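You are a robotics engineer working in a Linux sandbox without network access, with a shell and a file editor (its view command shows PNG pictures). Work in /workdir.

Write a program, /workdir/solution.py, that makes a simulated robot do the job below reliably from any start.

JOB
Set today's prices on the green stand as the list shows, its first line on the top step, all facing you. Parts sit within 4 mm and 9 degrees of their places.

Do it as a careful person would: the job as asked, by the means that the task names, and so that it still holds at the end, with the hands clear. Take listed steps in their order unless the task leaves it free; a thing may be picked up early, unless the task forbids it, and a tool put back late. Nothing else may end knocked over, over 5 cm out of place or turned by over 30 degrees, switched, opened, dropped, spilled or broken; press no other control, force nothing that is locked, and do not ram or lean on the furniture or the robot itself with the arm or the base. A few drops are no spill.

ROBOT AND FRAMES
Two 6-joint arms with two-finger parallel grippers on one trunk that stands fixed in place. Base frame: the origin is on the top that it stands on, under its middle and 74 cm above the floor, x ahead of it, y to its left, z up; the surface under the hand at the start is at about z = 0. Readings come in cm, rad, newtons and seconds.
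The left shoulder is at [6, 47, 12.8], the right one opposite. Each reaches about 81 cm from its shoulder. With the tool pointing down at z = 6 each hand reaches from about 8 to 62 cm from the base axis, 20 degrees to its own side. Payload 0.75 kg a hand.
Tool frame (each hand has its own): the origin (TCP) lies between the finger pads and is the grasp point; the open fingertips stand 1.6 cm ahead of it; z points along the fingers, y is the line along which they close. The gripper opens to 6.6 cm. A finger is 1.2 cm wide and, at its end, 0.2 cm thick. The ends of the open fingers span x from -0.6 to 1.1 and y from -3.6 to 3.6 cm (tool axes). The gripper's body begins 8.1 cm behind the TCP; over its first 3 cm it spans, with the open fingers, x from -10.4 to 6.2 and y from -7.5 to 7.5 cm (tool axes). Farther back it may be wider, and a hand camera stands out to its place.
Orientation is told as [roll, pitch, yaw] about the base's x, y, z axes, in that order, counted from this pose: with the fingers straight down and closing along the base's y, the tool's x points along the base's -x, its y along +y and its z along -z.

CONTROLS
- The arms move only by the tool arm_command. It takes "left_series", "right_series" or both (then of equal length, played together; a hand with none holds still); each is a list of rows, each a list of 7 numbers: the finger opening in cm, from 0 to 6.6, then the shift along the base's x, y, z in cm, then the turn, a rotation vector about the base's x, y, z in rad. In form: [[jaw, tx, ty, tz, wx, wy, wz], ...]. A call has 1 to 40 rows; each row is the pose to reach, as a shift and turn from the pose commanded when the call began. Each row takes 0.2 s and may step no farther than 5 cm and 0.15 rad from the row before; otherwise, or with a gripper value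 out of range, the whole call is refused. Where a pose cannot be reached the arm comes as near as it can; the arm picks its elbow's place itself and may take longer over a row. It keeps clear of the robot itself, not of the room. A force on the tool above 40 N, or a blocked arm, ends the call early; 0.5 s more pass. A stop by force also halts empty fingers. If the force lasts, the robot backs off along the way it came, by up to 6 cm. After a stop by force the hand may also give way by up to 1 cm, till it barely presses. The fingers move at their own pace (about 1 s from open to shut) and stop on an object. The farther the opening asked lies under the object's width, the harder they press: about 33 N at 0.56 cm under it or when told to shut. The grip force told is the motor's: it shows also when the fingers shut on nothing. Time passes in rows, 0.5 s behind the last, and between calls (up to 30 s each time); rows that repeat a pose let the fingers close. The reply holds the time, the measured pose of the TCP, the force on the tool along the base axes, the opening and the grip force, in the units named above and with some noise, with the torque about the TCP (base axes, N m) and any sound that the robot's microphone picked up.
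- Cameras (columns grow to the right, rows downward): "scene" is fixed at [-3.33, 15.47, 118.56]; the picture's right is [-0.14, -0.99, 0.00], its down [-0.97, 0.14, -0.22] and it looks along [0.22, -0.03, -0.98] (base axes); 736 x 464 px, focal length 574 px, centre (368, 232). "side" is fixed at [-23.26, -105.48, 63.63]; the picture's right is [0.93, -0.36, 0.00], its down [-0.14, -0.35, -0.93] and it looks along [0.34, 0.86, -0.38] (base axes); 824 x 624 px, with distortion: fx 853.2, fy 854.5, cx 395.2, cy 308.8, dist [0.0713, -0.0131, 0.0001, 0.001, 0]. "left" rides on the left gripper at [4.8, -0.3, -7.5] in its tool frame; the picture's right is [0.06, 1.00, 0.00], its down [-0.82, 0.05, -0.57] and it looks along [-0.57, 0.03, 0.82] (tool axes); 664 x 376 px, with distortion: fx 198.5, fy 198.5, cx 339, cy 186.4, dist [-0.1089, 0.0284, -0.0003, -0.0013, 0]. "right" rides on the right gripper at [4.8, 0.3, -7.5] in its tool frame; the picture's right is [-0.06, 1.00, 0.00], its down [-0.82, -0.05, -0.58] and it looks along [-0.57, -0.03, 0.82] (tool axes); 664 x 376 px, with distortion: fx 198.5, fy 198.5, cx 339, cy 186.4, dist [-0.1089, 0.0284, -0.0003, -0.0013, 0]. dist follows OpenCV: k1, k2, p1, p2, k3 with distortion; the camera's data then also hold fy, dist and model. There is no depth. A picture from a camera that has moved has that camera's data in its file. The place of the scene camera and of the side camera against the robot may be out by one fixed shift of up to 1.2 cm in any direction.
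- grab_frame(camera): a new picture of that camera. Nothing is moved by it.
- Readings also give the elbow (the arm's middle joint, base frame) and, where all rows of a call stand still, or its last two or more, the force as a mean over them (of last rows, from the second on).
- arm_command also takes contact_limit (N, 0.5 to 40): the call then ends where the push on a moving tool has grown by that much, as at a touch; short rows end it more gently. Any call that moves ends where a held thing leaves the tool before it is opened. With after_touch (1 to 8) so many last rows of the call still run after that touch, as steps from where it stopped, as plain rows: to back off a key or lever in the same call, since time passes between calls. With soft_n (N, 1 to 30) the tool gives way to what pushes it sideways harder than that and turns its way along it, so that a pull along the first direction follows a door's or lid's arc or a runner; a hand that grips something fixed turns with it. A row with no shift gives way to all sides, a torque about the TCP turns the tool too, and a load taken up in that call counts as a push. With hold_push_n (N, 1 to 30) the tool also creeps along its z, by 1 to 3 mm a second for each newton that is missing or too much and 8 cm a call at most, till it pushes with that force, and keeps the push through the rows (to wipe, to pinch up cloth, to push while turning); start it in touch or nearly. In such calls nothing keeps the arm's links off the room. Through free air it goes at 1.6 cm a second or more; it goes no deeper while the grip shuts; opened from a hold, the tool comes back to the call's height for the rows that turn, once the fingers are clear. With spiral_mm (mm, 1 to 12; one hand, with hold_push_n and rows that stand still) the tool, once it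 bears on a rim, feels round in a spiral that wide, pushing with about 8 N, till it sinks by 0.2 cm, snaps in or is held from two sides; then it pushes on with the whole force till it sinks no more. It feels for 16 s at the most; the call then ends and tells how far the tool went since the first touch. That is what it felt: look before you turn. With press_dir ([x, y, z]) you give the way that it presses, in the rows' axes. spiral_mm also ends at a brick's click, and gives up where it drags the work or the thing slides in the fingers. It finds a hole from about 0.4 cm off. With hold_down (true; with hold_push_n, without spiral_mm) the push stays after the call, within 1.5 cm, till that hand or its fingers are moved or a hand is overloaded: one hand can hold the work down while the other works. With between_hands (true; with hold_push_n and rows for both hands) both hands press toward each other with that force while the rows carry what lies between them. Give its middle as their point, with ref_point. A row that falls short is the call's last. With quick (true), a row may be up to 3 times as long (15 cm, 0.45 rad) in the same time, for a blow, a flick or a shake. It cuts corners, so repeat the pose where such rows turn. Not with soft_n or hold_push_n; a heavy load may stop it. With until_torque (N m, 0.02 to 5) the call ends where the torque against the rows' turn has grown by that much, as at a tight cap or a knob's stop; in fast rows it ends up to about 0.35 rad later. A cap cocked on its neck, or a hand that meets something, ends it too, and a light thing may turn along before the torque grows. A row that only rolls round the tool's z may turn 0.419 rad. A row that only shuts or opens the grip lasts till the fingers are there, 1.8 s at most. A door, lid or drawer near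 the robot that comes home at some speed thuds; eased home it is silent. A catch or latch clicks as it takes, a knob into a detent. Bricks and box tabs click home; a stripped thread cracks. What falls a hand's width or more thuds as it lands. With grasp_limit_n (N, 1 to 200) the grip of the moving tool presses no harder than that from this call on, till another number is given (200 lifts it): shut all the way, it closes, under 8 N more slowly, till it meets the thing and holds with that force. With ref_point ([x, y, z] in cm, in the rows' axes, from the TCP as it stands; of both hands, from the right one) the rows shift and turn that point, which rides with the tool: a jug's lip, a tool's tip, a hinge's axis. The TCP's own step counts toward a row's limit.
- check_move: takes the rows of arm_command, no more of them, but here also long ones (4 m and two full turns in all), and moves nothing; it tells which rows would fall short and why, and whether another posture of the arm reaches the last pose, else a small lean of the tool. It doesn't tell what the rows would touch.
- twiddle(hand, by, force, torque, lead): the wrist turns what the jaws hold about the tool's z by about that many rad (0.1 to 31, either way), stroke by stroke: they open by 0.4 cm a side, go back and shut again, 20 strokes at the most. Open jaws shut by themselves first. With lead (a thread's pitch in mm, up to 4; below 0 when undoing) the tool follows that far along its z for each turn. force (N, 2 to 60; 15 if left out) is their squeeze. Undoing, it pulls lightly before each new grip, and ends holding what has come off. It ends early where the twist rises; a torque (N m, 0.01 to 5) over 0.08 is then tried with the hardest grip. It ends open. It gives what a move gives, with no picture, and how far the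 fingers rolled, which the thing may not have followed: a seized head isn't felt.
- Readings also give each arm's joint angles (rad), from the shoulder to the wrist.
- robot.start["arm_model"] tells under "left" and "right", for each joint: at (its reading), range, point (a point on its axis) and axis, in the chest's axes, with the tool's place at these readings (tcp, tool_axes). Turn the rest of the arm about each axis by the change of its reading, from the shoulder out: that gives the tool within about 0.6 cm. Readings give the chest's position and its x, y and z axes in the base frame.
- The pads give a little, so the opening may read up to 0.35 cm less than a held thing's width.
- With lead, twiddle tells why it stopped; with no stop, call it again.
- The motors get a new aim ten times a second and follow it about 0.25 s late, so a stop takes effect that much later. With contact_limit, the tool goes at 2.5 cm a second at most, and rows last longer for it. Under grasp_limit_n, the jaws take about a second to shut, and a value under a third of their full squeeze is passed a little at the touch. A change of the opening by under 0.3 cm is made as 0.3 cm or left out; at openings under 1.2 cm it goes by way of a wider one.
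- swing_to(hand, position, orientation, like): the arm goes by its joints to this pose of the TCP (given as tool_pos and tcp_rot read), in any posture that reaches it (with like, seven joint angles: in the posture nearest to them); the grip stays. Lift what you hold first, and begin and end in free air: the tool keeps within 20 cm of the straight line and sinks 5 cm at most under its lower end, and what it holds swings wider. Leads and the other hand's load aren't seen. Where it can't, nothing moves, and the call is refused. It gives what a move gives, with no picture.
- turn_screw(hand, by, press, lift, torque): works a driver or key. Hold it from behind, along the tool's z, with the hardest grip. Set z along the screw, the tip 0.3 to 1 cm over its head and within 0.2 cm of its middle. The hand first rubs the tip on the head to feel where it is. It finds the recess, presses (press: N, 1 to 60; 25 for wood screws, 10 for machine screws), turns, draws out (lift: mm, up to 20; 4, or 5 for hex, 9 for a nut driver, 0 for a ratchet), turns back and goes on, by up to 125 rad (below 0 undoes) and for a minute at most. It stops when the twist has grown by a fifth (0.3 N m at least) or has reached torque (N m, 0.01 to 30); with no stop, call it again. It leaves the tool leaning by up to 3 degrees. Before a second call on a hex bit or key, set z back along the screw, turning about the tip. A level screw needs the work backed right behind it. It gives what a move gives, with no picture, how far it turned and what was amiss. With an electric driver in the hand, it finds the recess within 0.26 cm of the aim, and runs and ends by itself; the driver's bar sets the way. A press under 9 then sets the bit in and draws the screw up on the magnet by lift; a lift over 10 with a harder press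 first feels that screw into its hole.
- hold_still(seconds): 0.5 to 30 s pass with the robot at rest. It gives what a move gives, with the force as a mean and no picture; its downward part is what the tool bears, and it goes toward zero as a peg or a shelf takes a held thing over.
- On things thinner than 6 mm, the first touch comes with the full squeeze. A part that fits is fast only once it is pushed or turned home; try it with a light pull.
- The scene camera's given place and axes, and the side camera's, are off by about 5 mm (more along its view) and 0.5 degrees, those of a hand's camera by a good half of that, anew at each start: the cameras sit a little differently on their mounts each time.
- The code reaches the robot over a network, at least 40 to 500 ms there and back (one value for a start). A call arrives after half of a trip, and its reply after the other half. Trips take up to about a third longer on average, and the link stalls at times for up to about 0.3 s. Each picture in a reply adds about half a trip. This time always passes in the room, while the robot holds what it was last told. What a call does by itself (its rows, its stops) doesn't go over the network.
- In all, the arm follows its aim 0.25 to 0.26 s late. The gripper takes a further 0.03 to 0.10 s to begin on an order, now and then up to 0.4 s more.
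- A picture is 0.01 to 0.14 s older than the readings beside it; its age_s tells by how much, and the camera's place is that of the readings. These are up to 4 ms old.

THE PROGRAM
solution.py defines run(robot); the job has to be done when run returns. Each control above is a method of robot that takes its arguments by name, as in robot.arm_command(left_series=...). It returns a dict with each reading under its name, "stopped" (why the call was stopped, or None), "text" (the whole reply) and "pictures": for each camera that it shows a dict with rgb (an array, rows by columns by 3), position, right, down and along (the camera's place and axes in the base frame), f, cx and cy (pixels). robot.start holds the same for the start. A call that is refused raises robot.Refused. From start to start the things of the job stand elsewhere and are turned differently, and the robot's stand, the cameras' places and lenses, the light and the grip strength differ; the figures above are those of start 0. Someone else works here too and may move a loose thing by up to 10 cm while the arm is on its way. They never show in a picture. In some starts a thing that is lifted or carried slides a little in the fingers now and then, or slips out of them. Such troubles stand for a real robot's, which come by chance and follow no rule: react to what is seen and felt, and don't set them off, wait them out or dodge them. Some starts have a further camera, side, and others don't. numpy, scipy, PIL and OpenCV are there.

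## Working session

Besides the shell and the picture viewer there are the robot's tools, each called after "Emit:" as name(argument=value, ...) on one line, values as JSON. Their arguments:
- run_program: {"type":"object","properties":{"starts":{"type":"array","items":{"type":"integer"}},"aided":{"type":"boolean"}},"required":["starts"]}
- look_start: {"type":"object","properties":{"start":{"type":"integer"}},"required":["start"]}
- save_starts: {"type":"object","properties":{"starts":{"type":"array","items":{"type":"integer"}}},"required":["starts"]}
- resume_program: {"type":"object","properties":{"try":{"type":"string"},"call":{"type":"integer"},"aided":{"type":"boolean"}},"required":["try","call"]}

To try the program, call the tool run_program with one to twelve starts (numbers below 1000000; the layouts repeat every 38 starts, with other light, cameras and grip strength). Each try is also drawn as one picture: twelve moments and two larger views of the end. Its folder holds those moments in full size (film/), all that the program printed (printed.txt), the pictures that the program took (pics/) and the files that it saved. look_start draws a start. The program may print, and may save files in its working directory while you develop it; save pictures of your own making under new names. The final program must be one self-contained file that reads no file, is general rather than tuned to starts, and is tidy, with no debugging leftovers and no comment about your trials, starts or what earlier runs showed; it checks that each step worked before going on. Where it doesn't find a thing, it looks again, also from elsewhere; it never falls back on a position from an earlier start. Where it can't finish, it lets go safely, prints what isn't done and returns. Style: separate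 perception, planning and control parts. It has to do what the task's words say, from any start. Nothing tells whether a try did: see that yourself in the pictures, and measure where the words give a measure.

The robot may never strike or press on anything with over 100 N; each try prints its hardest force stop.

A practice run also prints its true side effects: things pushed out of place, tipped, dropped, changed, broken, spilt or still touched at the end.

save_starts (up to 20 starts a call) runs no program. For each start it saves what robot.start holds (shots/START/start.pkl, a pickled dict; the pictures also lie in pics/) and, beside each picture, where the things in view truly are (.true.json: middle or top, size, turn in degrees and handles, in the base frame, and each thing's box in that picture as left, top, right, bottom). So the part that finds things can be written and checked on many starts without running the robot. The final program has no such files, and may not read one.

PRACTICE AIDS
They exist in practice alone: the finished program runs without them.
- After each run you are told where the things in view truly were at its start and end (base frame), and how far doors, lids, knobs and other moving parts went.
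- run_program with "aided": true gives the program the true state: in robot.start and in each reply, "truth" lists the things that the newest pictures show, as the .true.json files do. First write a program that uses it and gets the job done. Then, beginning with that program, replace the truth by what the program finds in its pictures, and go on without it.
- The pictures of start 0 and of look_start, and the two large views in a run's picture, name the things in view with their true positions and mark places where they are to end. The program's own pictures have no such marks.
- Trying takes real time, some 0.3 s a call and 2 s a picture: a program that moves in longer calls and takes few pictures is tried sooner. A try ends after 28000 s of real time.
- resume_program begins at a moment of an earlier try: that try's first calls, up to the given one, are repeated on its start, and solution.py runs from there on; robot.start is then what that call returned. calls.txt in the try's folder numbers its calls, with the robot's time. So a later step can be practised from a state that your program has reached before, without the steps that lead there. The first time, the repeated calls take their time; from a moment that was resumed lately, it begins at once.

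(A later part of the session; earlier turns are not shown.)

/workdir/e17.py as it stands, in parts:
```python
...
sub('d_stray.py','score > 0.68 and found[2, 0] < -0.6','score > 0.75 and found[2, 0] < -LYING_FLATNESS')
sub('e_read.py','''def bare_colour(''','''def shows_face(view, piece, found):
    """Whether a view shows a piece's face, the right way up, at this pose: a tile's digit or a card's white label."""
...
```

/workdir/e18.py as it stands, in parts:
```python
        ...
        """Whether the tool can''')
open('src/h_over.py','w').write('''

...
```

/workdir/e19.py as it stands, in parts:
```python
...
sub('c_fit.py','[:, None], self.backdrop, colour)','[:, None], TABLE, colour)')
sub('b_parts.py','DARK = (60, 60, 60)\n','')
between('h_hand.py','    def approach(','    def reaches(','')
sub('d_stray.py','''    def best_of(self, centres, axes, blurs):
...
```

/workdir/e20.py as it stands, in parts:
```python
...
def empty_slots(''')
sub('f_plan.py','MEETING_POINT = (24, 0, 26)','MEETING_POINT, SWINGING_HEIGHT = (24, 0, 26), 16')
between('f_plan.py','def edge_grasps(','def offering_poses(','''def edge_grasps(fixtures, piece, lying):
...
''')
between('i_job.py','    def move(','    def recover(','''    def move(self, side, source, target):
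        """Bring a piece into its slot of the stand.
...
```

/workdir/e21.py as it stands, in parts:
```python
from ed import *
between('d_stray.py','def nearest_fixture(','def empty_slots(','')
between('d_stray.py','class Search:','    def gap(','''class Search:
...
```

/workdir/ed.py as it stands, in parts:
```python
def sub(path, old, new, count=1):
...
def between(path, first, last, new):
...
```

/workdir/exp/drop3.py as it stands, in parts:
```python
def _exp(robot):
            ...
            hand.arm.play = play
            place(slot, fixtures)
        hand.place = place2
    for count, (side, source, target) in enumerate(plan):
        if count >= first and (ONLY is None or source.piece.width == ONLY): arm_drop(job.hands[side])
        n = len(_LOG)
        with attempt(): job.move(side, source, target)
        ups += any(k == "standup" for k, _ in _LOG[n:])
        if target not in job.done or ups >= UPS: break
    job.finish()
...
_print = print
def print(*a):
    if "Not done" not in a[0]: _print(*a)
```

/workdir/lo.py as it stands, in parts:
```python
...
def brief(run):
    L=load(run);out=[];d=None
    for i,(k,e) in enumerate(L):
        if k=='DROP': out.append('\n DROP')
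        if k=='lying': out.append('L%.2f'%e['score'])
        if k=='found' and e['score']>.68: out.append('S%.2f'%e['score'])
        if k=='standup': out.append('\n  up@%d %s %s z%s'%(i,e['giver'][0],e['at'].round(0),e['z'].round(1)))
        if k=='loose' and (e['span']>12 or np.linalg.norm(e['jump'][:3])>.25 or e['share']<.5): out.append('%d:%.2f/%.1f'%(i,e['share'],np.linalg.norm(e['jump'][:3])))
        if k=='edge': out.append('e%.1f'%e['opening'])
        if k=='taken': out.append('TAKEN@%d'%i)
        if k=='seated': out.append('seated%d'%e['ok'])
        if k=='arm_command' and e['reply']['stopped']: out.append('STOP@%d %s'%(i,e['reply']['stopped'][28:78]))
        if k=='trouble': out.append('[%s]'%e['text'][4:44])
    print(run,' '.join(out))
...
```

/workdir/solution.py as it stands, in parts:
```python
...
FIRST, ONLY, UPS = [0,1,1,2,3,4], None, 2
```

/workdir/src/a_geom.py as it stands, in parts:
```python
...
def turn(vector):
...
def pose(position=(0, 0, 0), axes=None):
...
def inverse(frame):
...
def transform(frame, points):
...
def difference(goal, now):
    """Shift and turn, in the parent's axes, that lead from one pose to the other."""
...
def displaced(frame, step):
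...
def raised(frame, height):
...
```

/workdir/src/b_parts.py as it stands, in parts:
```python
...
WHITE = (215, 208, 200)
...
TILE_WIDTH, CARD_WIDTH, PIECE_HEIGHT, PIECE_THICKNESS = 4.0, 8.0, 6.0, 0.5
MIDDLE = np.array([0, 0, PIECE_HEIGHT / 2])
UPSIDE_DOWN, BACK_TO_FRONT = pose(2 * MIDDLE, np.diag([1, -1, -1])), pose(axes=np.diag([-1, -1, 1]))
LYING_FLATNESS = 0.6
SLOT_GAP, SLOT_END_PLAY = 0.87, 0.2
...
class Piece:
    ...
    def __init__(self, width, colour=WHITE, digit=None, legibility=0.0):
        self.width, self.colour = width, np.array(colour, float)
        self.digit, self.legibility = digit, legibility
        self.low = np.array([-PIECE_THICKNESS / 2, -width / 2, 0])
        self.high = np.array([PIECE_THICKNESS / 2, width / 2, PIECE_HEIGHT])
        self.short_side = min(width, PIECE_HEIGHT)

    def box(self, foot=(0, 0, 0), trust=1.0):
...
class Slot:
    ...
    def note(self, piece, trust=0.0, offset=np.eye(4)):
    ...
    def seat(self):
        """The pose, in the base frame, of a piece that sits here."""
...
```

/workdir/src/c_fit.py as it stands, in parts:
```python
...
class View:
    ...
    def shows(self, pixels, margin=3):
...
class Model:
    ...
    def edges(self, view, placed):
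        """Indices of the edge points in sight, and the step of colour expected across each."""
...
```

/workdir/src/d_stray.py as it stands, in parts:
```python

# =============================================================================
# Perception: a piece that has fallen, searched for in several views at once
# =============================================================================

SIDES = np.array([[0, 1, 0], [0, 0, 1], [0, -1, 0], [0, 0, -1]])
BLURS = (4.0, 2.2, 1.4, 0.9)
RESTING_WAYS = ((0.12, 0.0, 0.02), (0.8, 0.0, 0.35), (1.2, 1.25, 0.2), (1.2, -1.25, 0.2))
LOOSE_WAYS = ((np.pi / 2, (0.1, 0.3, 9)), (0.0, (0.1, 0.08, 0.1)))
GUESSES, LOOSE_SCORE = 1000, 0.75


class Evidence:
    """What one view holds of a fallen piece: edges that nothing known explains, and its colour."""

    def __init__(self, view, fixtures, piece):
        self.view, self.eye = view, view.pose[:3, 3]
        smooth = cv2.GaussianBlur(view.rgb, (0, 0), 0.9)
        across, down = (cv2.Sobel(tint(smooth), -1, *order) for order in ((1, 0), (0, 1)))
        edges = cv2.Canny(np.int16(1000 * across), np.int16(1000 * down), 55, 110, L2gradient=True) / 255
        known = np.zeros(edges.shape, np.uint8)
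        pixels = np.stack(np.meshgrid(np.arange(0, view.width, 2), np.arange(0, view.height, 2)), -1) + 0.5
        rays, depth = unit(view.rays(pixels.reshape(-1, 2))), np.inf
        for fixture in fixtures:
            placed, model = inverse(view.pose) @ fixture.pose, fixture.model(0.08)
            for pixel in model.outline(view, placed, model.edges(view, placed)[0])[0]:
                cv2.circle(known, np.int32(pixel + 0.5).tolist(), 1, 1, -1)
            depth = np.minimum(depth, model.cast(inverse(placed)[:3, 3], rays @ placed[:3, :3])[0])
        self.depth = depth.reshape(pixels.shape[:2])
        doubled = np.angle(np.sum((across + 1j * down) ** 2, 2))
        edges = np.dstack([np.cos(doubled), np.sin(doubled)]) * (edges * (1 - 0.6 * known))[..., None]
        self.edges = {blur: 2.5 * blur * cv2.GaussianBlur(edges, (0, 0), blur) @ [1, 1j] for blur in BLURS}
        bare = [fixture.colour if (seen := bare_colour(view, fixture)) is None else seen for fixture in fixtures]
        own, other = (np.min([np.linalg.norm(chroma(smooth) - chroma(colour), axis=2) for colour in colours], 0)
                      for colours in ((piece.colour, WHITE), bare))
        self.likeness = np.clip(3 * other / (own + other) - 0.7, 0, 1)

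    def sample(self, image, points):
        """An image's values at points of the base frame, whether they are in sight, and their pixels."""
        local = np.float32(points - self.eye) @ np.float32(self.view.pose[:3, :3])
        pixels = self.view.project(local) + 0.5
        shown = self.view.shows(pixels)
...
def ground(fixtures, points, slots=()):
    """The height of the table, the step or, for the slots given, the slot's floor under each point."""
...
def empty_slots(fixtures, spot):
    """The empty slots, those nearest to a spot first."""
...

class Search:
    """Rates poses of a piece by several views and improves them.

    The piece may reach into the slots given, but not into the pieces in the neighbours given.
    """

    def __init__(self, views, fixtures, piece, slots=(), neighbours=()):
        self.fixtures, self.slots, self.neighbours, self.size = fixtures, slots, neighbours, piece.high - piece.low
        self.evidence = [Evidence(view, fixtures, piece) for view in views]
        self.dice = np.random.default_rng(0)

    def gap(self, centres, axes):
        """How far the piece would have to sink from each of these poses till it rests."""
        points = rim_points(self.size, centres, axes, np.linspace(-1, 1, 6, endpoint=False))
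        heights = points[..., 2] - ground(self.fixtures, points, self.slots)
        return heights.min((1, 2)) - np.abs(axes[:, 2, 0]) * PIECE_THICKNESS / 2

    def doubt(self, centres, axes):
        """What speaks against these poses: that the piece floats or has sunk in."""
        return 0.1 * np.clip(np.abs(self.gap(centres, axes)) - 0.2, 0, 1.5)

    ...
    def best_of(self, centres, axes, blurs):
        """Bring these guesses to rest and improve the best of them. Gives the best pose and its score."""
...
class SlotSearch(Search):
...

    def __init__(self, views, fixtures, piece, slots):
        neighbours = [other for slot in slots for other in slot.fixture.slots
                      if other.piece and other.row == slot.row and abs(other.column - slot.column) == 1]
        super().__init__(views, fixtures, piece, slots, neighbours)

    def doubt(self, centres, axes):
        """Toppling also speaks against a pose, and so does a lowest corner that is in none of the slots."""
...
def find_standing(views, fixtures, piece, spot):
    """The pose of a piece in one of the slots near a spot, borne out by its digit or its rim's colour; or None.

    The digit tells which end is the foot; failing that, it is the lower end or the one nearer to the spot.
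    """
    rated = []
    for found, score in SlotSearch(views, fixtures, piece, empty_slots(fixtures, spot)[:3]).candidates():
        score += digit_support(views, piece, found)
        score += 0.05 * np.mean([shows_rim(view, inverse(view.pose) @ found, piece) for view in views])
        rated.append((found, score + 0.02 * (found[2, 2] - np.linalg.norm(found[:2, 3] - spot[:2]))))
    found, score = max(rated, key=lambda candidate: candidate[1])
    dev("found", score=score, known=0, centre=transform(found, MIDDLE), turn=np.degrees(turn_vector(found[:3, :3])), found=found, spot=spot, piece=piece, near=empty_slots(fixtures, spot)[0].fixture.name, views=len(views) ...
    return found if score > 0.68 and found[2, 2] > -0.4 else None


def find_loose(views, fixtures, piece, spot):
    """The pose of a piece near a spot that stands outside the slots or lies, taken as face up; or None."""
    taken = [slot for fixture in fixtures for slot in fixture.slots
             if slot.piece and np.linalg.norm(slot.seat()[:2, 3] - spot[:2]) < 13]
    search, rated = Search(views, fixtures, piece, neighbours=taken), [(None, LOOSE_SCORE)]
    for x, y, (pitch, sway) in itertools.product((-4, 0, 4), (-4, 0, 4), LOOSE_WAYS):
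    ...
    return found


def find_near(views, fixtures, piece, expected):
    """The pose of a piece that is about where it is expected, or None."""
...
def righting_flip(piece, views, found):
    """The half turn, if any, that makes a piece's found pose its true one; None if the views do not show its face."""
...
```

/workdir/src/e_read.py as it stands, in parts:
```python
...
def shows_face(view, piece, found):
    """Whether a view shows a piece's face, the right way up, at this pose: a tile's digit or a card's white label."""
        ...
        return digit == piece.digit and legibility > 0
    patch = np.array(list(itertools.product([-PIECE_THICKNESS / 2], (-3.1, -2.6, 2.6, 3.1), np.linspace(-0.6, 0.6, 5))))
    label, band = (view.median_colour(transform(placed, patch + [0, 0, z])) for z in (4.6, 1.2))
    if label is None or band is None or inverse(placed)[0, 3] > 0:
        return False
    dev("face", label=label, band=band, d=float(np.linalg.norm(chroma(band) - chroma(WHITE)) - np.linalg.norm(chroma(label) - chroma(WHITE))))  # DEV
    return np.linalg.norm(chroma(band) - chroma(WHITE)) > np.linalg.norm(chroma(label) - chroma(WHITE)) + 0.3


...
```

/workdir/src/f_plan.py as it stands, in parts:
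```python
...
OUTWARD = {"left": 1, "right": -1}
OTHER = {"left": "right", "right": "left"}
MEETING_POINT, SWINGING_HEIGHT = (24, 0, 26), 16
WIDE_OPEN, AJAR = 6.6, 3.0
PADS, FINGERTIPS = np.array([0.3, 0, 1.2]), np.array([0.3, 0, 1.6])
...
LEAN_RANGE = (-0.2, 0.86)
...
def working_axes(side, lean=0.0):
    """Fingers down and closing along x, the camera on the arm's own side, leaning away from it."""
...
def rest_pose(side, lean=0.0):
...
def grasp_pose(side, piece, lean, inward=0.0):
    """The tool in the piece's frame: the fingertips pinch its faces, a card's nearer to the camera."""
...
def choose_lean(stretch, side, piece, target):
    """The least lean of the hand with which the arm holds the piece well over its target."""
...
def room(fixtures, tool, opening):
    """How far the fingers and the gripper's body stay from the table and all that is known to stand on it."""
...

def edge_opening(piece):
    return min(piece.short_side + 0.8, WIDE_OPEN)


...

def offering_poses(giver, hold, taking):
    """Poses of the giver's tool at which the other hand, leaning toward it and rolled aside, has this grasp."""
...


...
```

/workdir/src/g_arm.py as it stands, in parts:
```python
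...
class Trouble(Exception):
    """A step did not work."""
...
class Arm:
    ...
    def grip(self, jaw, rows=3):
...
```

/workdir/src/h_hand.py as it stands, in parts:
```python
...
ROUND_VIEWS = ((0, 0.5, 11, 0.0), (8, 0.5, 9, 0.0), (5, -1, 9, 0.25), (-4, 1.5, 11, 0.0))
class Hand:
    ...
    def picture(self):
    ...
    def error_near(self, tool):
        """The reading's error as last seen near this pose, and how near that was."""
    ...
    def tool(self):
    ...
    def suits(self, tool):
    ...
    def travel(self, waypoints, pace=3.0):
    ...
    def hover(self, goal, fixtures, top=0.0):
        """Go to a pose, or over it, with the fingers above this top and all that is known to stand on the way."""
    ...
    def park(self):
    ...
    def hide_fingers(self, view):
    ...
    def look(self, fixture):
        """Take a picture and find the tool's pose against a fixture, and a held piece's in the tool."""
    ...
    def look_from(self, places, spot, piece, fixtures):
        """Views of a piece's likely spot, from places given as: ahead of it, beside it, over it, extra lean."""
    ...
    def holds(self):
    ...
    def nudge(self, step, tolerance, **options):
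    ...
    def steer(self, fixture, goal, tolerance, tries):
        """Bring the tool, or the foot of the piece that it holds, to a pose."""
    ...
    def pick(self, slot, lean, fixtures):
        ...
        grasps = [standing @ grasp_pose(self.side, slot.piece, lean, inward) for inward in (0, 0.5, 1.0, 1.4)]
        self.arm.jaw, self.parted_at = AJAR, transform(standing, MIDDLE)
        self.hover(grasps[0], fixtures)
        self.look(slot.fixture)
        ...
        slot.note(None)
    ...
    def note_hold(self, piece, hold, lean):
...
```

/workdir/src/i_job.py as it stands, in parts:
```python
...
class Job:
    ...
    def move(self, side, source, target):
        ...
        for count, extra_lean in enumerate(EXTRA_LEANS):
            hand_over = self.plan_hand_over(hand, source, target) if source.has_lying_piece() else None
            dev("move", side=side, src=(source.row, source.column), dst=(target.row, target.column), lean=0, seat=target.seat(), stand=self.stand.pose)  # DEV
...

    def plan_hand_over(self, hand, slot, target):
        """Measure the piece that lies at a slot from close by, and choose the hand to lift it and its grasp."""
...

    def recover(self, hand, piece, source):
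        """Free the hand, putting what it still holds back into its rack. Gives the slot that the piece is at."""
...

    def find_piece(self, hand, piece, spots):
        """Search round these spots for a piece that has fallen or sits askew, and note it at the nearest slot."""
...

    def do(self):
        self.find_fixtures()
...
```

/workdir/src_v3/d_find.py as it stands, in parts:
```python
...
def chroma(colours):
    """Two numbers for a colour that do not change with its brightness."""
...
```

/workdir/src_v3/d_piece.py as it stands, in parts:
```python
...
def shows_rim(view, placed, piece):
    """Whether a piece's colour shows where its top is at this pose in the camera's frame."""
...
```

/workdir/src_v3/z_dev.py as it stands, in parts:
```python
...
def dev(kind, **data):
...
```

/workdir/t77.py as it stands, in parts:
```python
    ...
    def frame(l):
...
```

View /workdir/v/a.png

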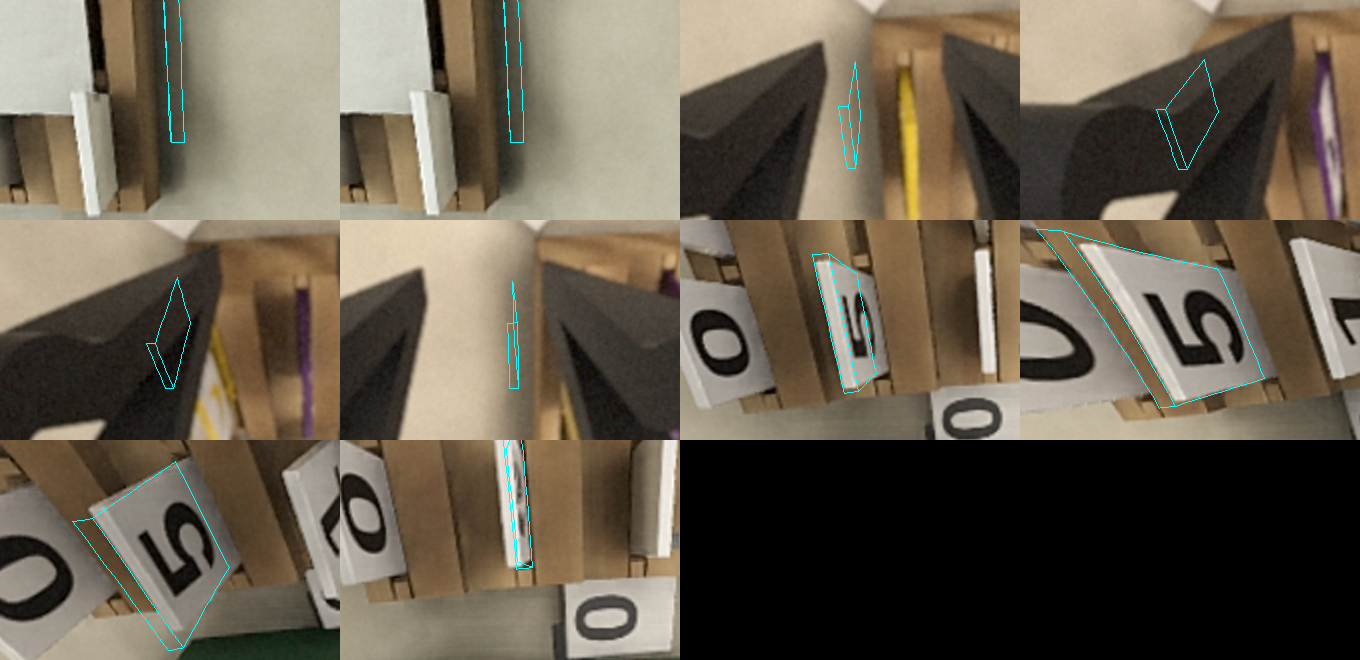

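```bash
cd /workdir && cat > e22.py <<'E'
from ed import *
between('d_stray.py','class Search:','    def gap(','''class Search:
    """Rates poses of a piece by several views and improves them. The piece may reach into the slots given."""

    def __init__(self, views, fixtures, piece, slots=()):
        self.fixtures, self.slots, self.size = fixtures, slots, piece.high - piece.low
        self.evidence = [Evidence(view, fixtures, piece) for view in views]
        self.neighbours = [other for slot in slots for other in slot.fixture.slots
                           if other.piece and other.row == slot.row and abs(other.column - slot.column) == 1]
        self.dice = np.random.default_rng(0)

''')
between('d_stray.py','''    def __init__(self, views, fixtures, piece, slots):''','''    def doubt(self, centres, axes):
        """Toppling''','')
between('d_stray.py','def find_loose(','    found, score = max(rated, key=lambda candidate: candidate[1])\n    dev("lying"','''def stands_free(views, fixtures, piece, found):
    """Whether a pose stands on a step or on the table, and the views show this very piece there."""
    upright = found[0, 0] > 0.85 and found[2, 2] > 0.8 and found[2, 3] > ground(fixtures, found[None, :3, 3])[0] - 0.4
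    return (upright and any(shows_face(view, piece, found) for view in views)
            and any(shows_rim(view, inverse(view.pose) @ found, piece) for view in views))


def find_loose(views, fixtures, piece, spot):
    """The pose of a piece near a spot that stands outside the slots or lies, taken as face up; or None."""
    search, rated = Search(views, fixtures, piece), [(None, LOOSE_SCORE)]
    for x, y, (pitch, sway) in itertools.product((-4, 0, 4), (-4, 0, 4), LOOSE_WAYS):
        angles = search.dice.normal(0, sway, (GUESSES, 3))
        axes = turn(angles * [1, 1, 0]) @ turn(angles * [0, 0, 1]) @ turn([0, pitch, 0])
        found, score = search.best_of(search.dice.normal(spot + [x, y, 0], 1.5, (GUESSES, 3)), axes, BLURS)
        dev("cand", found=found, score=score, stands=bool(stands_free(views, fixtures, piece, found)))  # DEV
        if found[2, 0] < -LYING_FLATNESS or stands_free(views, fixtures, piece, found):
            rated.append((found, score))
''')
sub('e_read.py','''    dev("face", label=label, band=band, d=float(np.linalg.norm(chroma(band) - chroma(WHITE)) - np.linalg.norm(chroma(label) - chroma(WHITE))))  # DEV
    return np.linalg.norm(chroma(band) - chroma(WHITE)) > np.linalg.norm(chroma(label) - chroma(WHITE)) + 0.3
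''','''    label, band = np.linalg.norm(chroma([label, band]) - chroma(piece.colour), axis=1)
    dev("face", label=float(label), band=float(band))  # DEV
    return label > band + 0.3
''')
sub('e_read.py','''    patch = np.array(list(itertools.product([-PIECE_THICKNESS / 2], (-3.1, -2.6, 2.6, 3.1), np.linspace(-0.6, 0.6, 5))))
''','''    patch = np.array([(-PIECE_THICKNESS / 2, y, z) for y in (-3.1, -2.6, 2.6, 3.1) for z in np.linspace(-0.6, 0.6, 5)])
''')
sub('b_parts.py','''        self.short_side = min(width, PIECE_HEIGHT)
''','')
between('f_plan.py','def edge_opening(','def offering_poses(','''def span(piece, grasp):
    """A piece's size between the fingers, with the tool at this pose in its frame."""
    return round(np.abs(grasp[:3, 1]) @ (piece.high - piece.low), 1)


def snug_opening(size):
    return min(size + 0.9, WIDE_OPEN)


def edge_grasps(fixtures, piece, lying):
    """The tool's poses in a lying piece's frame that have room to take it by two edges.

    Those by the long edges come first, and of these the ones that are square to the piece and at its middle.
    """
    rated = []
    for quarter, tilt, along in itertools.product(range(4), (0, 0.25, -0.25), (0, 0.8, -0.8)):
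        axes = turn([quarter * np.pi / 2, 0, 0]) @ turn([0, np.pi / 2, 0])
        size = span(piece, pose(axes=axes))
        by_short_edges = size > min(piece.width, PIECE_HEIGHT)
        if size > WIDE_OPEN or by_short_edges and along:
            continue
        tips = MIDDLE + axes @ [along, 0, PIECE_THICKNESS / 2 - 0.5 * abs(tilt)]
        grasp = pose(tips, axes @ turn([0, tilt, 0])) @ pose(-FINGERTIPS)
        gap = min(room(fixtures, lying @ grasp @ pose([0, 0, -back]), snug_opening(size)) for back in (0.45, 1))
        if gap > 0.05:
            rated.append((0.3 * abs(tilt) + 0.06 * abs(along) + 0.2 * by_short_edges - min(gap, 0.3), grasp))
    return [grasp for _, grasp in sorted(rated, key=lambda option: option[0])]


def taking_grasp(side, piece, lean, size):
    """(lean, tool in the piece's frame) for a pinch clear of the other hand, which holds the piece across this size."""
    if size == PIECE_HEIGHT:
        return 0.8, grasp_pose(side, piece, 0.8, inward=-1.3)
    return lean, grasp_pose(side, piece, lean)


''')
sub('f_plan.py','WIDE_OPEN, AJAR = 6.6, 3.0','WIDE_OPEN, AJAR, NARROW = 6.6, 3.0, 2.0')
open('src/h_over.py','w').write('''

# =============================================================================
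# Control: both hands stand a lying piece up
# =============================================================================

LOOSE_TOLERANCE = np.array([0.12, 0.12, 0.18, 0.03, 0.03, 0.03])
TAKING_STATIONS = (([-2.5, 10, -5], 12), ([-1, 5, -4.5], 5), ([0, 0, -3.5], 2))


class HandOver:
    """One hand lifts a lying piece by two edges and offers it; the other takes it by its faces."""

    def __init__(self, giver, taker, piece, lying, grasp, target, fixtures):
        self.giver, self.taker, self.piece, self.lying, self.grasp = giver, taker, piece, lying, grasp
        self.target, self.fixtures, self.size = target, fixtures, span(piece, grasp)
        wanted = min(choose_lean(taker.stretch, taker.side, piece, target) + 0.05, LEAN_RANGE[1])
        self.lean, self.taking = taking_grasp(taker.side, piece, wanted, self.size)
        self.hold, self.reading_error = inverse(grasp), giver.error_near(lying @ grasp)[0]

    def is_in_reach(self):
        return (all(self.giver.suits(raised(self.lying @ self.grasp, over)) for over in (0, 10))
                and self.taker.suits(raised(self.target.seat(), 5) @ self.taking))

    def do(self):
        """Leaves the piece upright in the taker's fingers or, failing that, where it lay."""
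        try:
            flip = righting_flip(self.piece, self.lift(), self.lying)
            if flip is None:
                flip = righting_flip(self.piece, *self.offer(BACK_TO_FRONT, TAKING_STATIONS[:2]))
            if flip is None:
                raise Trouble("the face of the loose piece is not to be seen")
            self.take(self.offer(flip, TAKING_STATIONS)[1])
        except Trouble:
            self.put_back()
            raise
        self.giver.arm.grip(WIDE_OPEN)
        self.giver.travel([self.giver.tool() @ pose([0, 0, -10]), rest_pose(self.giver.side)])
        self.taker.travel([pose(MEETING_POINT, working_axes(self.taker.side, self.lean))])

    def find(self, views, expected):
        found = find_near(views, self.fixtures, self.piece, expected)
        if found is None:
            raise Trouble("the loose piece is not seen where it should be")
        return found

    def giver_tool(self):
        return displaced(self.giver.arm.reading, self.reading_error)

    def sight_lying(self):
        """Take a picture and correct the giver's reading by where the lying piece shows."""
        view = self.giver.picture()
        self.giver.hide_fingers(view)
        view.pose = self.giver_tool() @ self.giver.mount
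        view.pose = self.lying @ inverse(self.find([view], self.lying)) @ view.pose
        self.reading_error = difference(view.pose @ inverse(self.giver.mount), self.giver.arm.reading)
        return view

    def way_to_grasp(self, over, back):
        return difference(raised(self.lying @ self.grasp @ pose([0, 0, -back]), over), self.giver_tool())

    def is_held(self):
        return abs(self.giver.arm.opening - self.size + 0.1) < 0.3

    def check_held(self):
        dev("edge", opening=self.giver.arm.opening)  # DEV
        if not self.is_held():
            raise Trouble(f"the {self.giver.side} hand does not hold the loose piece")

    def lift(self):
        """Pick the piece up. Gives the views of it on the way down."""
        giver, views = self.giver, []
        self.taker.park()
        giver.arm.jaw = snug_opening(self.size)
        giver.hover(raised(self.lying @ self.grasp, 6), self.fixtures, self.lying[2, 3] + PIECE_HEIGHT)
        self.sight_lying()
        for over in (5, 2, 0, 0, 0, 0, 0):
            giver.nudge(self.way_to_grasp(over, 1), LOOSE_TOLERANCE)
            views.append(self.sight_lying())
            dev("steer", error=self.way_to_grasp(0, 1), at=self.giver_tool(), held=False)  # DEV
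            if np.all(np.abs(self.way_to_grasp(0, 1)) < LOOSE_TOLERANCE * len(views) / 2):
                break
        else:
            raise Trouble(f"the {giver.side} hand does not get to its place at the loose piece")
        giver.nudge(self.way_to_grasp(0, -0.25), LOOSE_TOLERANCE, pace=0.4, free=False)
        giver.arm.grip(0.0, 4)
        dev("lifted", hold=self.way_to_grasp(0, 0), force=giver.arm.force)  # DEV
        self.check_held()
        giver.nudge([0, 0, 4, 0, 0, 0], LOOSE_TOLERANCE)
        giver.picture()  # DEV
        return views

    def offer(self, flip, stations):
        """Hold the piece out, its pose taken as flipped so, and bring the taker near. Gives its views and the pose."""
        giver, taker, stand = self.giver, self.taker, self.target.fixture
        self.hold = self.hold @ flip
        taker.arm.jaw = NARROW
        taker.park()
        options = offering_poses(giver.side, self.hold, self.taking)
        giver.hover(next(filter(giver.suits, options), options[0]), self.fixtures, SWINGING_HEIGHT)
        self.check_held()
        views, offered, free_side = [], giver.tool() @ self.hold, [1, np.sign((self.hold @ self.taking)[2, 1]), 1]
        for shift, roughness in stations:
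            station = offered @ self.taking @ pose(np.multiply(shift, free_side))
            if not views:
                taker.travel([station])
            taker.steer(stand, station, roughness * LOOSE_TOLERANCE, 7)
            views.append(taker.look(stand)[1])
            offered = self.find(views, offered)
        return views, offered

    def take(self, offered):
        taker = self.taker
        taker.steer(self.target.fixture, offered @ self.taking, 1.5 * LOOSE_TOLERANCE, 7)
        hold = inverse(taker.tool()) @ offered
        taker.arm.grip(0.0, 4)
        taker.picture(), self.giver.picture()  # DEV
        if not taker.holds():
            raise Trouble(f"the {taker.side} fingers did not close on the loose piece")
        dev("taken", force=taker.arm.force)  # DEV
        taker.note_hold(self.piece, hold, self.lean)

    def put_back(self):
        """Take both hands away, the giver by way of the place where the piece lay."""
        giver, taker = self.giver, self.taker
        taker.arm.grip(NARROW)
        taker.travel([taker.tool() @ pose([0, 0, -4]), rest_pose(taker.side)])
        if self.is_held():
            giver.hover(self.lying @ self.grasp, self.fixtures, SWINGING_HEIGHT)
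            for over in (5, 2, 0.4):
                giver.nudge(self.way_to_grasp(over, 0), LOOSE_TOLERANCE)
        giver.arm.grip(snug_opening(self.size))
        giver.park()
''')
sub('h_hand.py','''        self.arm.jaw, self.parted_at = AJAR, transform(standing, MIDDLE)
''','''        self.arm.jaw = AJAR if abs(slot.offset[0, 3]) < SLOT_GAP / 2 else snug_opening(PIECE_THICKNESS)
        self.parted_at = transform(standing, MIDDLE)
''')
between('i_job.py','    def plan_hand_over(','    def recover(','''    def plan_hand_over(self, slot, target):
        """Choose the hand and the grasp to lift the piece that lies at a slot."""
        piece, lying = slot.piece, slot.seat() @ slot.offset
        slot.note(None)
        for grasp, side in itertools.product(edge_grasps(self.fixtures, piece, lying), OUTWARD):
            hand_over = HandOver(self.hands[side], self.hands[OTHER[side]], piece, lying, grasp, target, self.fixtures)
            if hand_over.is_in_reach():
                dev("standup", giver=side, lean=hand_over.lean, size=hand_over.size, tool=lying @ grasp, at=(lying @ grasp)[:3, 3], z=(lying @ grasp)[:3, 2])  # DEV
                hand_over.taker.parted_at = transform(lying, MIDDLE)
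                return hand_over
        raise Trouble("the lost piece lies where the fingers have no room to take it")

''')
sub('i_job.py','self.plan_hand_over(hand, source, target)','self.plan_hand_over(source, target)')
between('i_job.py','    def find_piece(','    def do(self)','''    def search(self, hand, piece, spot):
        """Look round a spot. Gives the piece's pose, or None, and whether it is outside the slots."""
        views = hand.look_from(ROUND_VIEWS, spot, piece, self.fixtures)
        if len(views) < 2:
            return None, False
        found = find_standing(views, self.fixtures, piece, spot)
        return (found, False) if found is not None else (find_loose(views, self.fixtures, piece, spot), True)

    def find_piece(self, hand, piece, spots):
        """Search round these spots for a piece that has fallen or sits askew, and note it at the nearest slot.

        A piece that is seen outside the slots has to be seen again from right over it.
        """
        for spot in (*spots, np.mean(spots, 0) + [-2, 0, 0]):
            found, loose = self.search(hand, piece, spot)
            if found is not None and loose:
                found, _ = self.search(hand, piece, transform(found, MIDDLE))
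            if found is not None:
                slot = empty_slots(self.fixtures, found[:3, 3])[0]
                slot.note(piece, offset=inverse(slot.seat()) @ found)
                return slot
        raise Trouble("the lost piece is not to be seen")

''')
E
python e22.py; sed -i "s/'\\\\n  up@%d %s %s z%s'%(i,e\['giver'\]\[0\]/'\\\\n  up@%d %s %s z%s'%(i,e['giver'][0]+str(e.get('size',''))/" lo.py; grep -n "up@" lo.py; sh mkexp.sh "FIRST, ONLY, UPS = [0,1,2,3,4,5,6,8], None, 3" && python -c "import solution"
python - <<'E'
s=open('/workdir/exp/drop3.py').read()
s=s.replace("if target not in job.done or ups >= UPS: break","fails += target not in job.done\n        if fails >= 1 or ups >= UPS: break").replace("ups = 0","ups = fails = 0").replace('''    if "Not done" not in a[0]: _print(*a)''','''    if "Not done" not in a[0] and "A step" not in a[0]: _print(*a)''')
open('/workdir/exp/drop3.py','w').write(s)
E
sh mkexp.sh "FIRST, ONLY, UPS = [0,1,2,3,4,5,6,8], None, 4"
```

```text
9:        if k=='standup': out.append('\n  up@%d %s %s z%s'%(i,e['giver'][0]+str(e.get('size','')),e['at'].round(0),e['z'].round(1)))
```

Emit:
run_program(starts=[6,7,11,23,31,8], aided=true)

```text
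start 6: the program ran to its end; ended at 298 s after 182 calls; force stops 0; side effects: none; picture: runs/033_start6/film.png
truly, at the start (base frame, cm): tomato card middle [26.2, 38.5, 5.7], turned -90.0 degrees; number one tile middle [21.0, 31.5, 4.5], turned -90.0 degrees; number two tile middle [15.8, -16.5, 3.3], turned -90.0 degrees; number five tile middle [21.0, 26.5, 4.5], turned -90.0 degrees; aubergine card middle [26.2, -28.5, 5.7], turned -90.0 degrees; number one tile middle [21.0, -16.5, 4.5], turned -90.0 degrees; number four tile middle [15.8, 31.5, 3.3], turned -90.0 degrees; number zero tile middle [15.8, 26.5, 3.3], turned -90.0 degrees; carrot card middle [21.0, 38.5, 4.5], turned -90.0 degrees; number zero tile middle [15.8, -21.5, 3.3], turned -90.0 degrees; number seven tile middle [31.4, -21.5, 6.9], turned -90.0 degrees; number five tile middle [26.2, -16.5, 5.7], turned -90.0 degrees; lime card middle [21.0, -28.5, 4.5], turned -90.0 degrees; number zero tile middle [26.2, -21.5, 5.7], turned -90.0 degrees; number eight tile middle [26.2, 31.5, 5.7], turned -90.0 degrees; number zero tile middle [31.4, -16.5, 6.9], turned -90.0 degrees
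truly, at the end (base frame, cm): tomato card middle [26.2, 38.5, 5.7], turned -90.0 degrees; number one tile middle [21.0, 31.5, 4.5], turned -90.0 degrees; number two tile middle [15.8, -16.3, 3.3], turned -90.0 degrees; number five tile middle [21.0, 26.5, 4.5], turned -90.0 degrees; aubergine card middle [26.2, -28.5, 5.7], turned -90.0 degrees; number one tile middle [21.0, -16.5, 4.5], turned -90.0 degrees; number four tile middle [15.8, 31.5, 3.3], turned -90.0 degrees; number zero tile middle [15.8, 26.5, 3.3], turned -90.0 degrees; carrot card middle [21.0, 38.5, 4.5], turned -90.0 degrees; number zero tile middle [15.8, -23.1, 3.4], turned -100.0 degrees; number seven tile middle [31.4, -21.5, 6.9], turned -90.0 degrees; number five tile middle [26.2, -16.5, 5.7], turned -90.0 degrees; lime card middle [16.2, 13.4, 3.4], turned -90.0 degrees; number zero tile middle [16.2, 5.4, 3.4], turned -90.0 degrees; number eight tile middle [16.2, -0.1, 3.4], turned -90.0 degrees; number zero tile middle [31.4, -16.5, 6.9], turned -90.0 degrees
cpu 67

start 7: the program ran to its end; ended at 639 s after 306 calls; force stops 0; side effects: none; picture: runs/033_start7/film.png
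truly, at the start (base frame, cm): tomato card middle [26.2, 38.5, 5.7], turned -90.0 degrees; number one tile middle [21.0, 31.5, 4.5], turned -90.0 degrees; number two tile middle [15.8, -16.5, 3.3], turned -90.0 degrees; number five tile middle [21.0, 26.5, 4.5], turned -90.0 degrees; aubergine card middle [26.2, -28.5, 5.7], turned -90.0 degrees; number one tile middle [21.0, -16.5, 4.5], turned -90.0 degrees; number four tile middle [15.8, 31.5, 3.3], turned -90.0 degrees; number zero tile middle [15.8, 26.5, 3.3], turned -90.0 degrees; carrot card middle [21.0, 38.5, 4.5], turned -90.0 degrees; number zero tile middle [15.8, -21.5, 3.3], turned -90.0 degrees; number seven tile middle [31.4, -21.5, 6.9], turned -90.0 degrees; number five tile middle [26.2, -16.5, 5.7], turned -90.0 degrees; lime card middle [21.0, -28.5, 4.5], turned -90.0 degrees; number zero tile middle [26.2, -21.5, 5.7], turned -90.0 degrees; number eight tile middle [26.2, 31.5, 5.7], turned -90.0 degrees; number zero tile middle [31.4, -16.5, 6.9], turned -90.0 degrees
truly, at the end (base frame, cm): tomato card middle [26.2, 38.5, 5.7], turned -90.0 degrees; number one tile middle [21.0, 31.4, 4.5], turned -90.0 degrees; number two tile middle [15.8, -16.5, 3.3], turned -90.0 degrees; number five tile middle [21.3, -5.4, 5.6], turned -90.0 degrees; aubergine card middle [25.8, -28.5, 5.7], turned -90.0 degrees; number one tile middle [21.0, -16.5, 4.5], turned -90.0 degrees; number four tile middle [15.8, 31.5, 3.3], turned -90.0 degrees; number zero tile middle [15.9, 26.5, 3.3], turned -90.0 degrees; carrot card middle [21.0, 38.6, 4.5], turned -90.0 degrees; number zero tile middle [16.2, -5.4, 3.4], turned -90.0 degrees; number seven tile middle [26.1, -27.2, 6.8], turned 90.0 degrees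; number five tile middle [26.2, -16.5, 5.7], turned -90.0 degrees; lime card middle [16.2, 13.5, 3.4], turned -90.0 degrees; number zero tile middle [16.2, 5.4, 3.4], turned -90.0 degrees; number eight tile middle [16.2, -0.2, 3.4], turned -90.0 degrees; number zero tile middle [31.4, -16.5, 6.9], turned -90.0 degrees
cpu 119

start 11: the program ran to its end; ended at 1148 s after 523 calls; force stops 0; side effects: none; picture: runs/033_start11/film.png
truly, at the start (base frame, cm): tomato card middle [26.2, 33.5, 5.7], turned -90.0 degrees; number one tile middle [21.0, 26.5, 4.5], turned -90.0 degrees; number two tile middle [15.8, -21.5, 3.3], turned -90.0 degrees; number five tile middle [21.0, 21.5, 4.5], turned -90.0 degrees; aubergine card middle [26.2, -33.5, 5.7], turned -90.0 degrees; number one tile middle [21.0, -21.5, 4.5], turned -90.0 degrees; number four tile middle [15.8, 26.5, 3.3], turned -90.0 degrees; number zero tile middle [15.8, 21.5, 3.3], turned -90.0 degrees; carrot card middle [21.0, 33.5, 4.5], turned -90.0 degrees; number zero tile middle [15.8, -26.5, 3.3], turned -90.0 degrees; number seven tile middle [31.4, -26.5, 6.9], turned -90.0 degrees; number five tile middle [26.2, -21.5, 5.7], turned -90.0 degrees; lime card middle [21.0, -33.5, 4.5], turned -90.0 degrees; number zero tile middle [26.2, -26.5, 5.7], turned -90.0 degrees; number eight tile middle [26.2, 26.5, 5.7], turned -90.0 degrees; number zero tile middle [31.4, -21.5, 6.9], turned -90.0 degrees
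truly, at the end (base frame, cm): tomato card middle [26.6, 33.6, 5.7], turned -90.0 degrees; number one tile middle [20.6, 26.5, 4.5], turned -90.0 degrees; number two tile middle [16.2, -21.5, 3.3], turned -90.0 degrees; number five tile middle [21.4, -10.3, 5.6], turned -90.0 degrees; aubergine card middle [26.2, -33.5, 5.7], turned -90.0 degrees; number one tile middle [21.0, -21.5, 4.5], turned -90.0 degrees; number four tile middle [15.8, 26.5, 3.3], turned -91.0 degrees; number zero tile middle [21.5, 0.4, 5.6], turned -90.0 degrees; carrot card middle [23.6, 29.8, 4.3], turned -84.0 degrees; number zero tile middle [16.2, -10.3, 3.4], turned -90.0 degrees; number seven tile middle [21.5, -5.1, 5.6], turned -90.0 degrees; number five tile middle [26.2, -21.5, 5.7], turned -90.0 degrees; lime card middle [16.2, 8.5, 3.4], turned -90.0 degrees; number zero tile middle [16.2, 0.5, 3.4], turned -90.0 degrees; number eight tile middle [16.2, -5.0, 3.4], turned -90.0 degrees; number zero tile middle [31.4, -21.5, 6.9], turned -90.0 degrees
cpu 213

start 23: the program ran to its end; ended at 335 s after 195 calls; force stops 0; side effects: none; picture: runs/033_start23/film.png
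truly, at the start (base frame, cm): tomato card middle [26.2, 43.5, 5.7], turned -90.0 degrees; number one tile middle [21.0, 36.5, 4.5], turned -90.0 degrees; number two tile middle [15.8, -11.5, 3.3], turned -90.0 degrees; number five tile middle [21.0, 31.5, 4.5], turned -90.0 degrees; aubergine card middle [26.2, -23.5, 5.7], turned -90.0 degrees; number one tile middle [21.0, -11.5, 4.5], turned -90.0 degrees; number four tile middle [15.8, 36.5, 3.3], turned -90.0 degrees; number zero tile middle [15.8, 31.5, 3.3], turned -90.0 degrees; carrot card middle [21.0, 43.5, 4.5], turned -90.0 degrees; number zero tile middle [15.8, -16.5, 3.3], turned -90.0 degrees; number seven tile middle [31.4, -16.5, 6.9], turned -90.0 degrees; number five tile middle [26.2, -11.5, 5.7], turned -90.0 degrees; lime card middle [21.0, -23.5, 4.5], turned -90.0 degrees; number zero tile middle [26.2, -16.5, 5.7], turned -90.0 degrees; number eight tile middle [26.2, 36.5, 5.7], turned -90.0 degrees; number zero tile middle [31.4, -11.5, 6.9], turned -90.0 degrees
truly, at the end (base frame, cm): tomato card middle [26.2, 43.5, 5.7], turned -90.0 degrees; number one tile middle [21.0, 36.5, 4.5], turned -90.0 degrees; number two tile middle [15.8, -11.5, 3.3], turned -90.0 degrees; number five tile middle [21.0, 31.5, 4.5], turned -90.0 degrees; aubergine card middle [26.2, -23.5, 5.7], turned -90.0 degrees; number one tile middle [21.0, -11.5, 4.5], turned -90.0 degrees; number four tile middle [15.8, 36.5, 3.3], turned -90.0 degrees; number zero tile middle [15.8, 31.5, 3.3], turned -90.0 degrees; carrot card middle [21.0, 43.5, 4.5], turned -90.0 degrees; number zero tile middle [16.2, -0.3, 3.4], turned -90.0 degrees; number seven tile middle [27.7, -7.3, 2.8], turned -176.0 degrees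; number five tile middle [26.0, -11.5, 5.7], turned -90.0 degrees; lime card middle [16.2, 18.6, 3.4], turned -90.0 degrees; number zero tile middle [16.1, 10.5, 3.4], turned -90.0 degrees; number eight tile middle [16.1, 4.9, 3.4], turned -90.0 degrees; number zero tile middle [31.8, -11.5, 6.9], turned -90.0 degrees
cpu 62

start 31: the program ran to its end; ended at 542 s after 253 calls; force stops 0; side effects: none; picture: runs/033_start31/film.png
truly, at the start (base frame, cm): tomato card middle [26.2, 28.5, 5.7], turned -90.0 degrees; number one tile middle [21.0, 21.5, 4.5], turned -90.0 degrees; number two tile middle [15.8, -26.5, 3.3], turned -90.0 degrees; number five tile middle [21.0, 16.5, 4.5], turned -90.0 degrees; aubergine card middle [26.2, -38.5, 5.7], turned -90.0 degrees; number one tile middle [21.0, -26.5, 4.5], turned -90.0 degrees; number four tile middle [15.8, 21.5, 3.3], turned -90.0 degrees; number zero tile middle [15.8, 16.5, 3.3], turned -90.0 degrees; carrot card middle [21.0, 28.5, 4.5], turned -90.0 degrees; number zero tile middle [15.8, -31.5, 3.3], turned -90.0 degrees; number seven tile middle [31.4, -31.5, 6.9], turned -90.0 degrees; number five tile middle [26.2, -26.5, 5.7], turned -90.0 degrees; lime card middle [21.0, -38.5, 4.5], turned -90.0 degrees; number zero tile middle [26.2, -31.5, 5.7], turned -90.0 degrees; number eight tile middle [26.2, 21.5, 5.7], turned -90.0 degrees; number zero tile middle [31.4, -26.5, 6.9], turned -90.0 degrees
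truly, at the end (base frame, cm): tomato card middle [26.2, 28.5, 5.7], turned -90.0 degrees; number one tile middle [21.0, 21.5, 4.5], turned -90.0 degrees; number two tile middle [15.8, -26.5, 3.3], turned -90.0 degrees; number five tile middle [26.7, 0.8, 6.7], turned -22.0 degrees; aubergine card middle [26.2, -38.5, 5.7], turned -90.0 degrees; number one tile middle [21.0, -26.5, 4.5], turned -90.0 degrees; number four tile middle [15.8, 21.5, 3.3], turned -90.0 degrees; number zero tile middle [16.2, -4.5, 3.4], turned -90.0 degrees; carrot card middle [21.0, 28.5, 4.5], turned -90.0 degrees; number zero tile middle [15.8, -31.5, 3.3], turned -90.0 degrees; number seven tile middle [31.4, -31.5, 6.9], turned -90.0 degrees; number five tile middle [26.2, -26.5, 5.7], turned -90.0 degrees; lime card middle [16.3, 3.6, 3.4], turned -90.0 degrees; number zero tile middle [16.2, -15.4, 3.4], turned -90.0 degrees; number eight tile middle [16.2, -10.1, 3.4], turned -90.0 degrees; number zero tile middle [31.4, -26.5, 6.9], turned -90.0 degrees
cpu 109

start 8: the program ran to its end; ended at 1219 s after 600 calls; force stops 1, the hardest at 44 N; side effects: none; picture: runs/033_start8/film.png
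truly, at the start (base frame, cm): tomato card middle [26.2, 38.5, 5.7], turned -90.0 degrees; number one tile middle [21.0, 31.5, 4.5], turned -90.0 degrees; number two tile middle [15.8, -16.5, 3.3], turned -90.0 degrees; number five tile middle [21.0, 26.5, 4.5], turned -90.0 degrees; aubergine card middle [26.2, -28.5, 5.7], turned -90.0 degrees; number one tile middle [21.0, -16.5, 4.5], turned -90.0 degrees; number four tile middle [15.8, 31.5, 3.3], turned -90.0 degrees; number zero tile middle [15.8, 26.5, 3.3], turned -90.0 degrees; carrot card middle [21.0, 38.5, 4.5], turned -90.0 degrees; number zero tile middle [15.8, -21.5, 3.3], turned -90.0 degrees; number seven tile middle [31.4, -21.5, 6.9], turned -90.0 degrees; number five tile middle [26.2, -16.5, 5.7], turned -90.0 degrees; lime card middle [21.0, -28.5, 4.5], turned -90.0 degrees; number zero tile middle [26.2, -21.5, 5.7], turned -90.0 degrees; number eight tile middle [26.2, 31.5, 5.7], turned -90.0 degrees; number zero tile middle [31.4, -16.5, 6.9], turned -90.0 degrees
truly, at the end (base frame, cm): tomato card middle [26.2, 38.5, 5.7], turned -90.0 degrees; number one tile middle [21.0, 31.6, 4.5], turned -90.0 degrees; number two tile middle [15.8, -16.5, 3.3], turned -90.0 degrees; number five tile middle [21.3, -5.3, 5.6], turned -90.0 degrees; aubergine card middle [26.6, 13.5, 7.8], turned -90.0 degrees; number one tile middle [22.4, -21.0, 4.6], turned -82.0 degrees; number four tile middle [15.8, 31.5, 3.3], turned -90.0 degrees; number zero tile middle [21.4, 5.4, 5.6], turned -90.0 degrees; carrot card middle [21.4, 13.6, 5.6], turned -90.0 degrees; number zero tile middle [16.2, -5.4, 3.4], turned -90.0 degrees; number seven tile middle [21.4, -0.2, 5.6], turned -90.0 degrees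; number five tile middle [26.2, -16.6, 5.7], turned -90.0 degrees; lime card middle [16.0, 13.5, 3.4], turned -90.0 degrees; number zero tile middle [16.2, 5.4, 3.4], turned -90.0 degrees; number eight tile middle [16.3, 0.0, 3.4], turned -90.0 degrees; number zero tile middle [31.4, -16.5, 6.9], turned -90.0 degrees
cpu 235
```

```bash
cd /workdir && sed -i "s/if k=='loose' and (e\['span'\]>12 or np.linalg.norm(e\['jump'\]\[:3\])>.25 or e\['share'\]<.5)/if k=='loose' and (np.linalg.norm(e['jump'][:3])>.6 or e['share']<.7)/; /k=='seated'/d" lo.py; python lo.py 033
```

```text
033_start11 
 DROP [piece has left the right hand] L0.75 L0.96 L0.99 
  up@680 r4.0 [ 11. -24.   2.] z[ 0.  0. -1.] e3.9 e3.9 TAKEN@761 S0.84 
 DROP [piece has left the left hand] L0.75 S0.97 [ 4 of step 2 of the green stand is out o] S0.84 S0.90 
 DROP [piece has left the left hand] L0.75 S0.87 S0.86 
 DROP [piece has left the right hand] L0.75 S0.87 S0.83 
 DROP [piece has left the left hand] L0.75 L0.91 L0.89 [lost piece lies where the fingers have n]
033_start23 
 DROP [piece has left the right hand] L0.75 L0.75 L0.75 [lost piece is not to be seen]
033_start31 
 DROP [piece has left the left hand] L0.75 L0.94 L0.93 
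  up@764 l6.0 [16. 10.  2.] z[ 0.  0. -1.] e5.9 e5.9 STOP@830 ): the held thing left the tool; the commanded pos [left arm was stopped: stopped in row 12 ] L0.75 L0.75 L0.75 [lost piece is not to be seen]
033_start6 
 DROP [piece has left the right hand] L0.75 L0.75 L0.75 [lost piece is not to be seen]
033_start7 
 DROP [piece has left the left hand] L0.75 L0.93 L0.95 
  up@790 l4.0 [17. 27.  4.] z[-0.  -0.1 -1. ] e3.9 e3.9 e3.9 TAKEN@895 S0.81 
 DROP [piece has left the right hand] L0.75 L0.75 L0.75 [lost piece is not to be seen]
033_start8 
 DROP [piece has left the left hand] L0.75 L0.75 L0.82 L0.90 
  up@1051 l4.0 [18. 18.  6.] z[ 0.5 -0.1 -0.8] e3.9 e3.9 TAKEN@1136 S0.88 
 DROP [piece has left the left hand] L0.75 S0.82 S0.74 S0.79 
 DROP [piece has left the right hand] L0.75 L0.90 L0.91 
  up@1813 r6.0 [ 18. -28.   4.] z[ 0. -0. -1.] STOP@1840 ): the force on the tool passed its limit at 44 N  e6.2 e5.9 1861:0.91/0.6 e5.9 1881:0.93/0.7 TAKEN@1905 S0.83 
 DROP [piece has left the right hand] L0.75 L0.75 L0.75 [lost piece is not to be seen]
```

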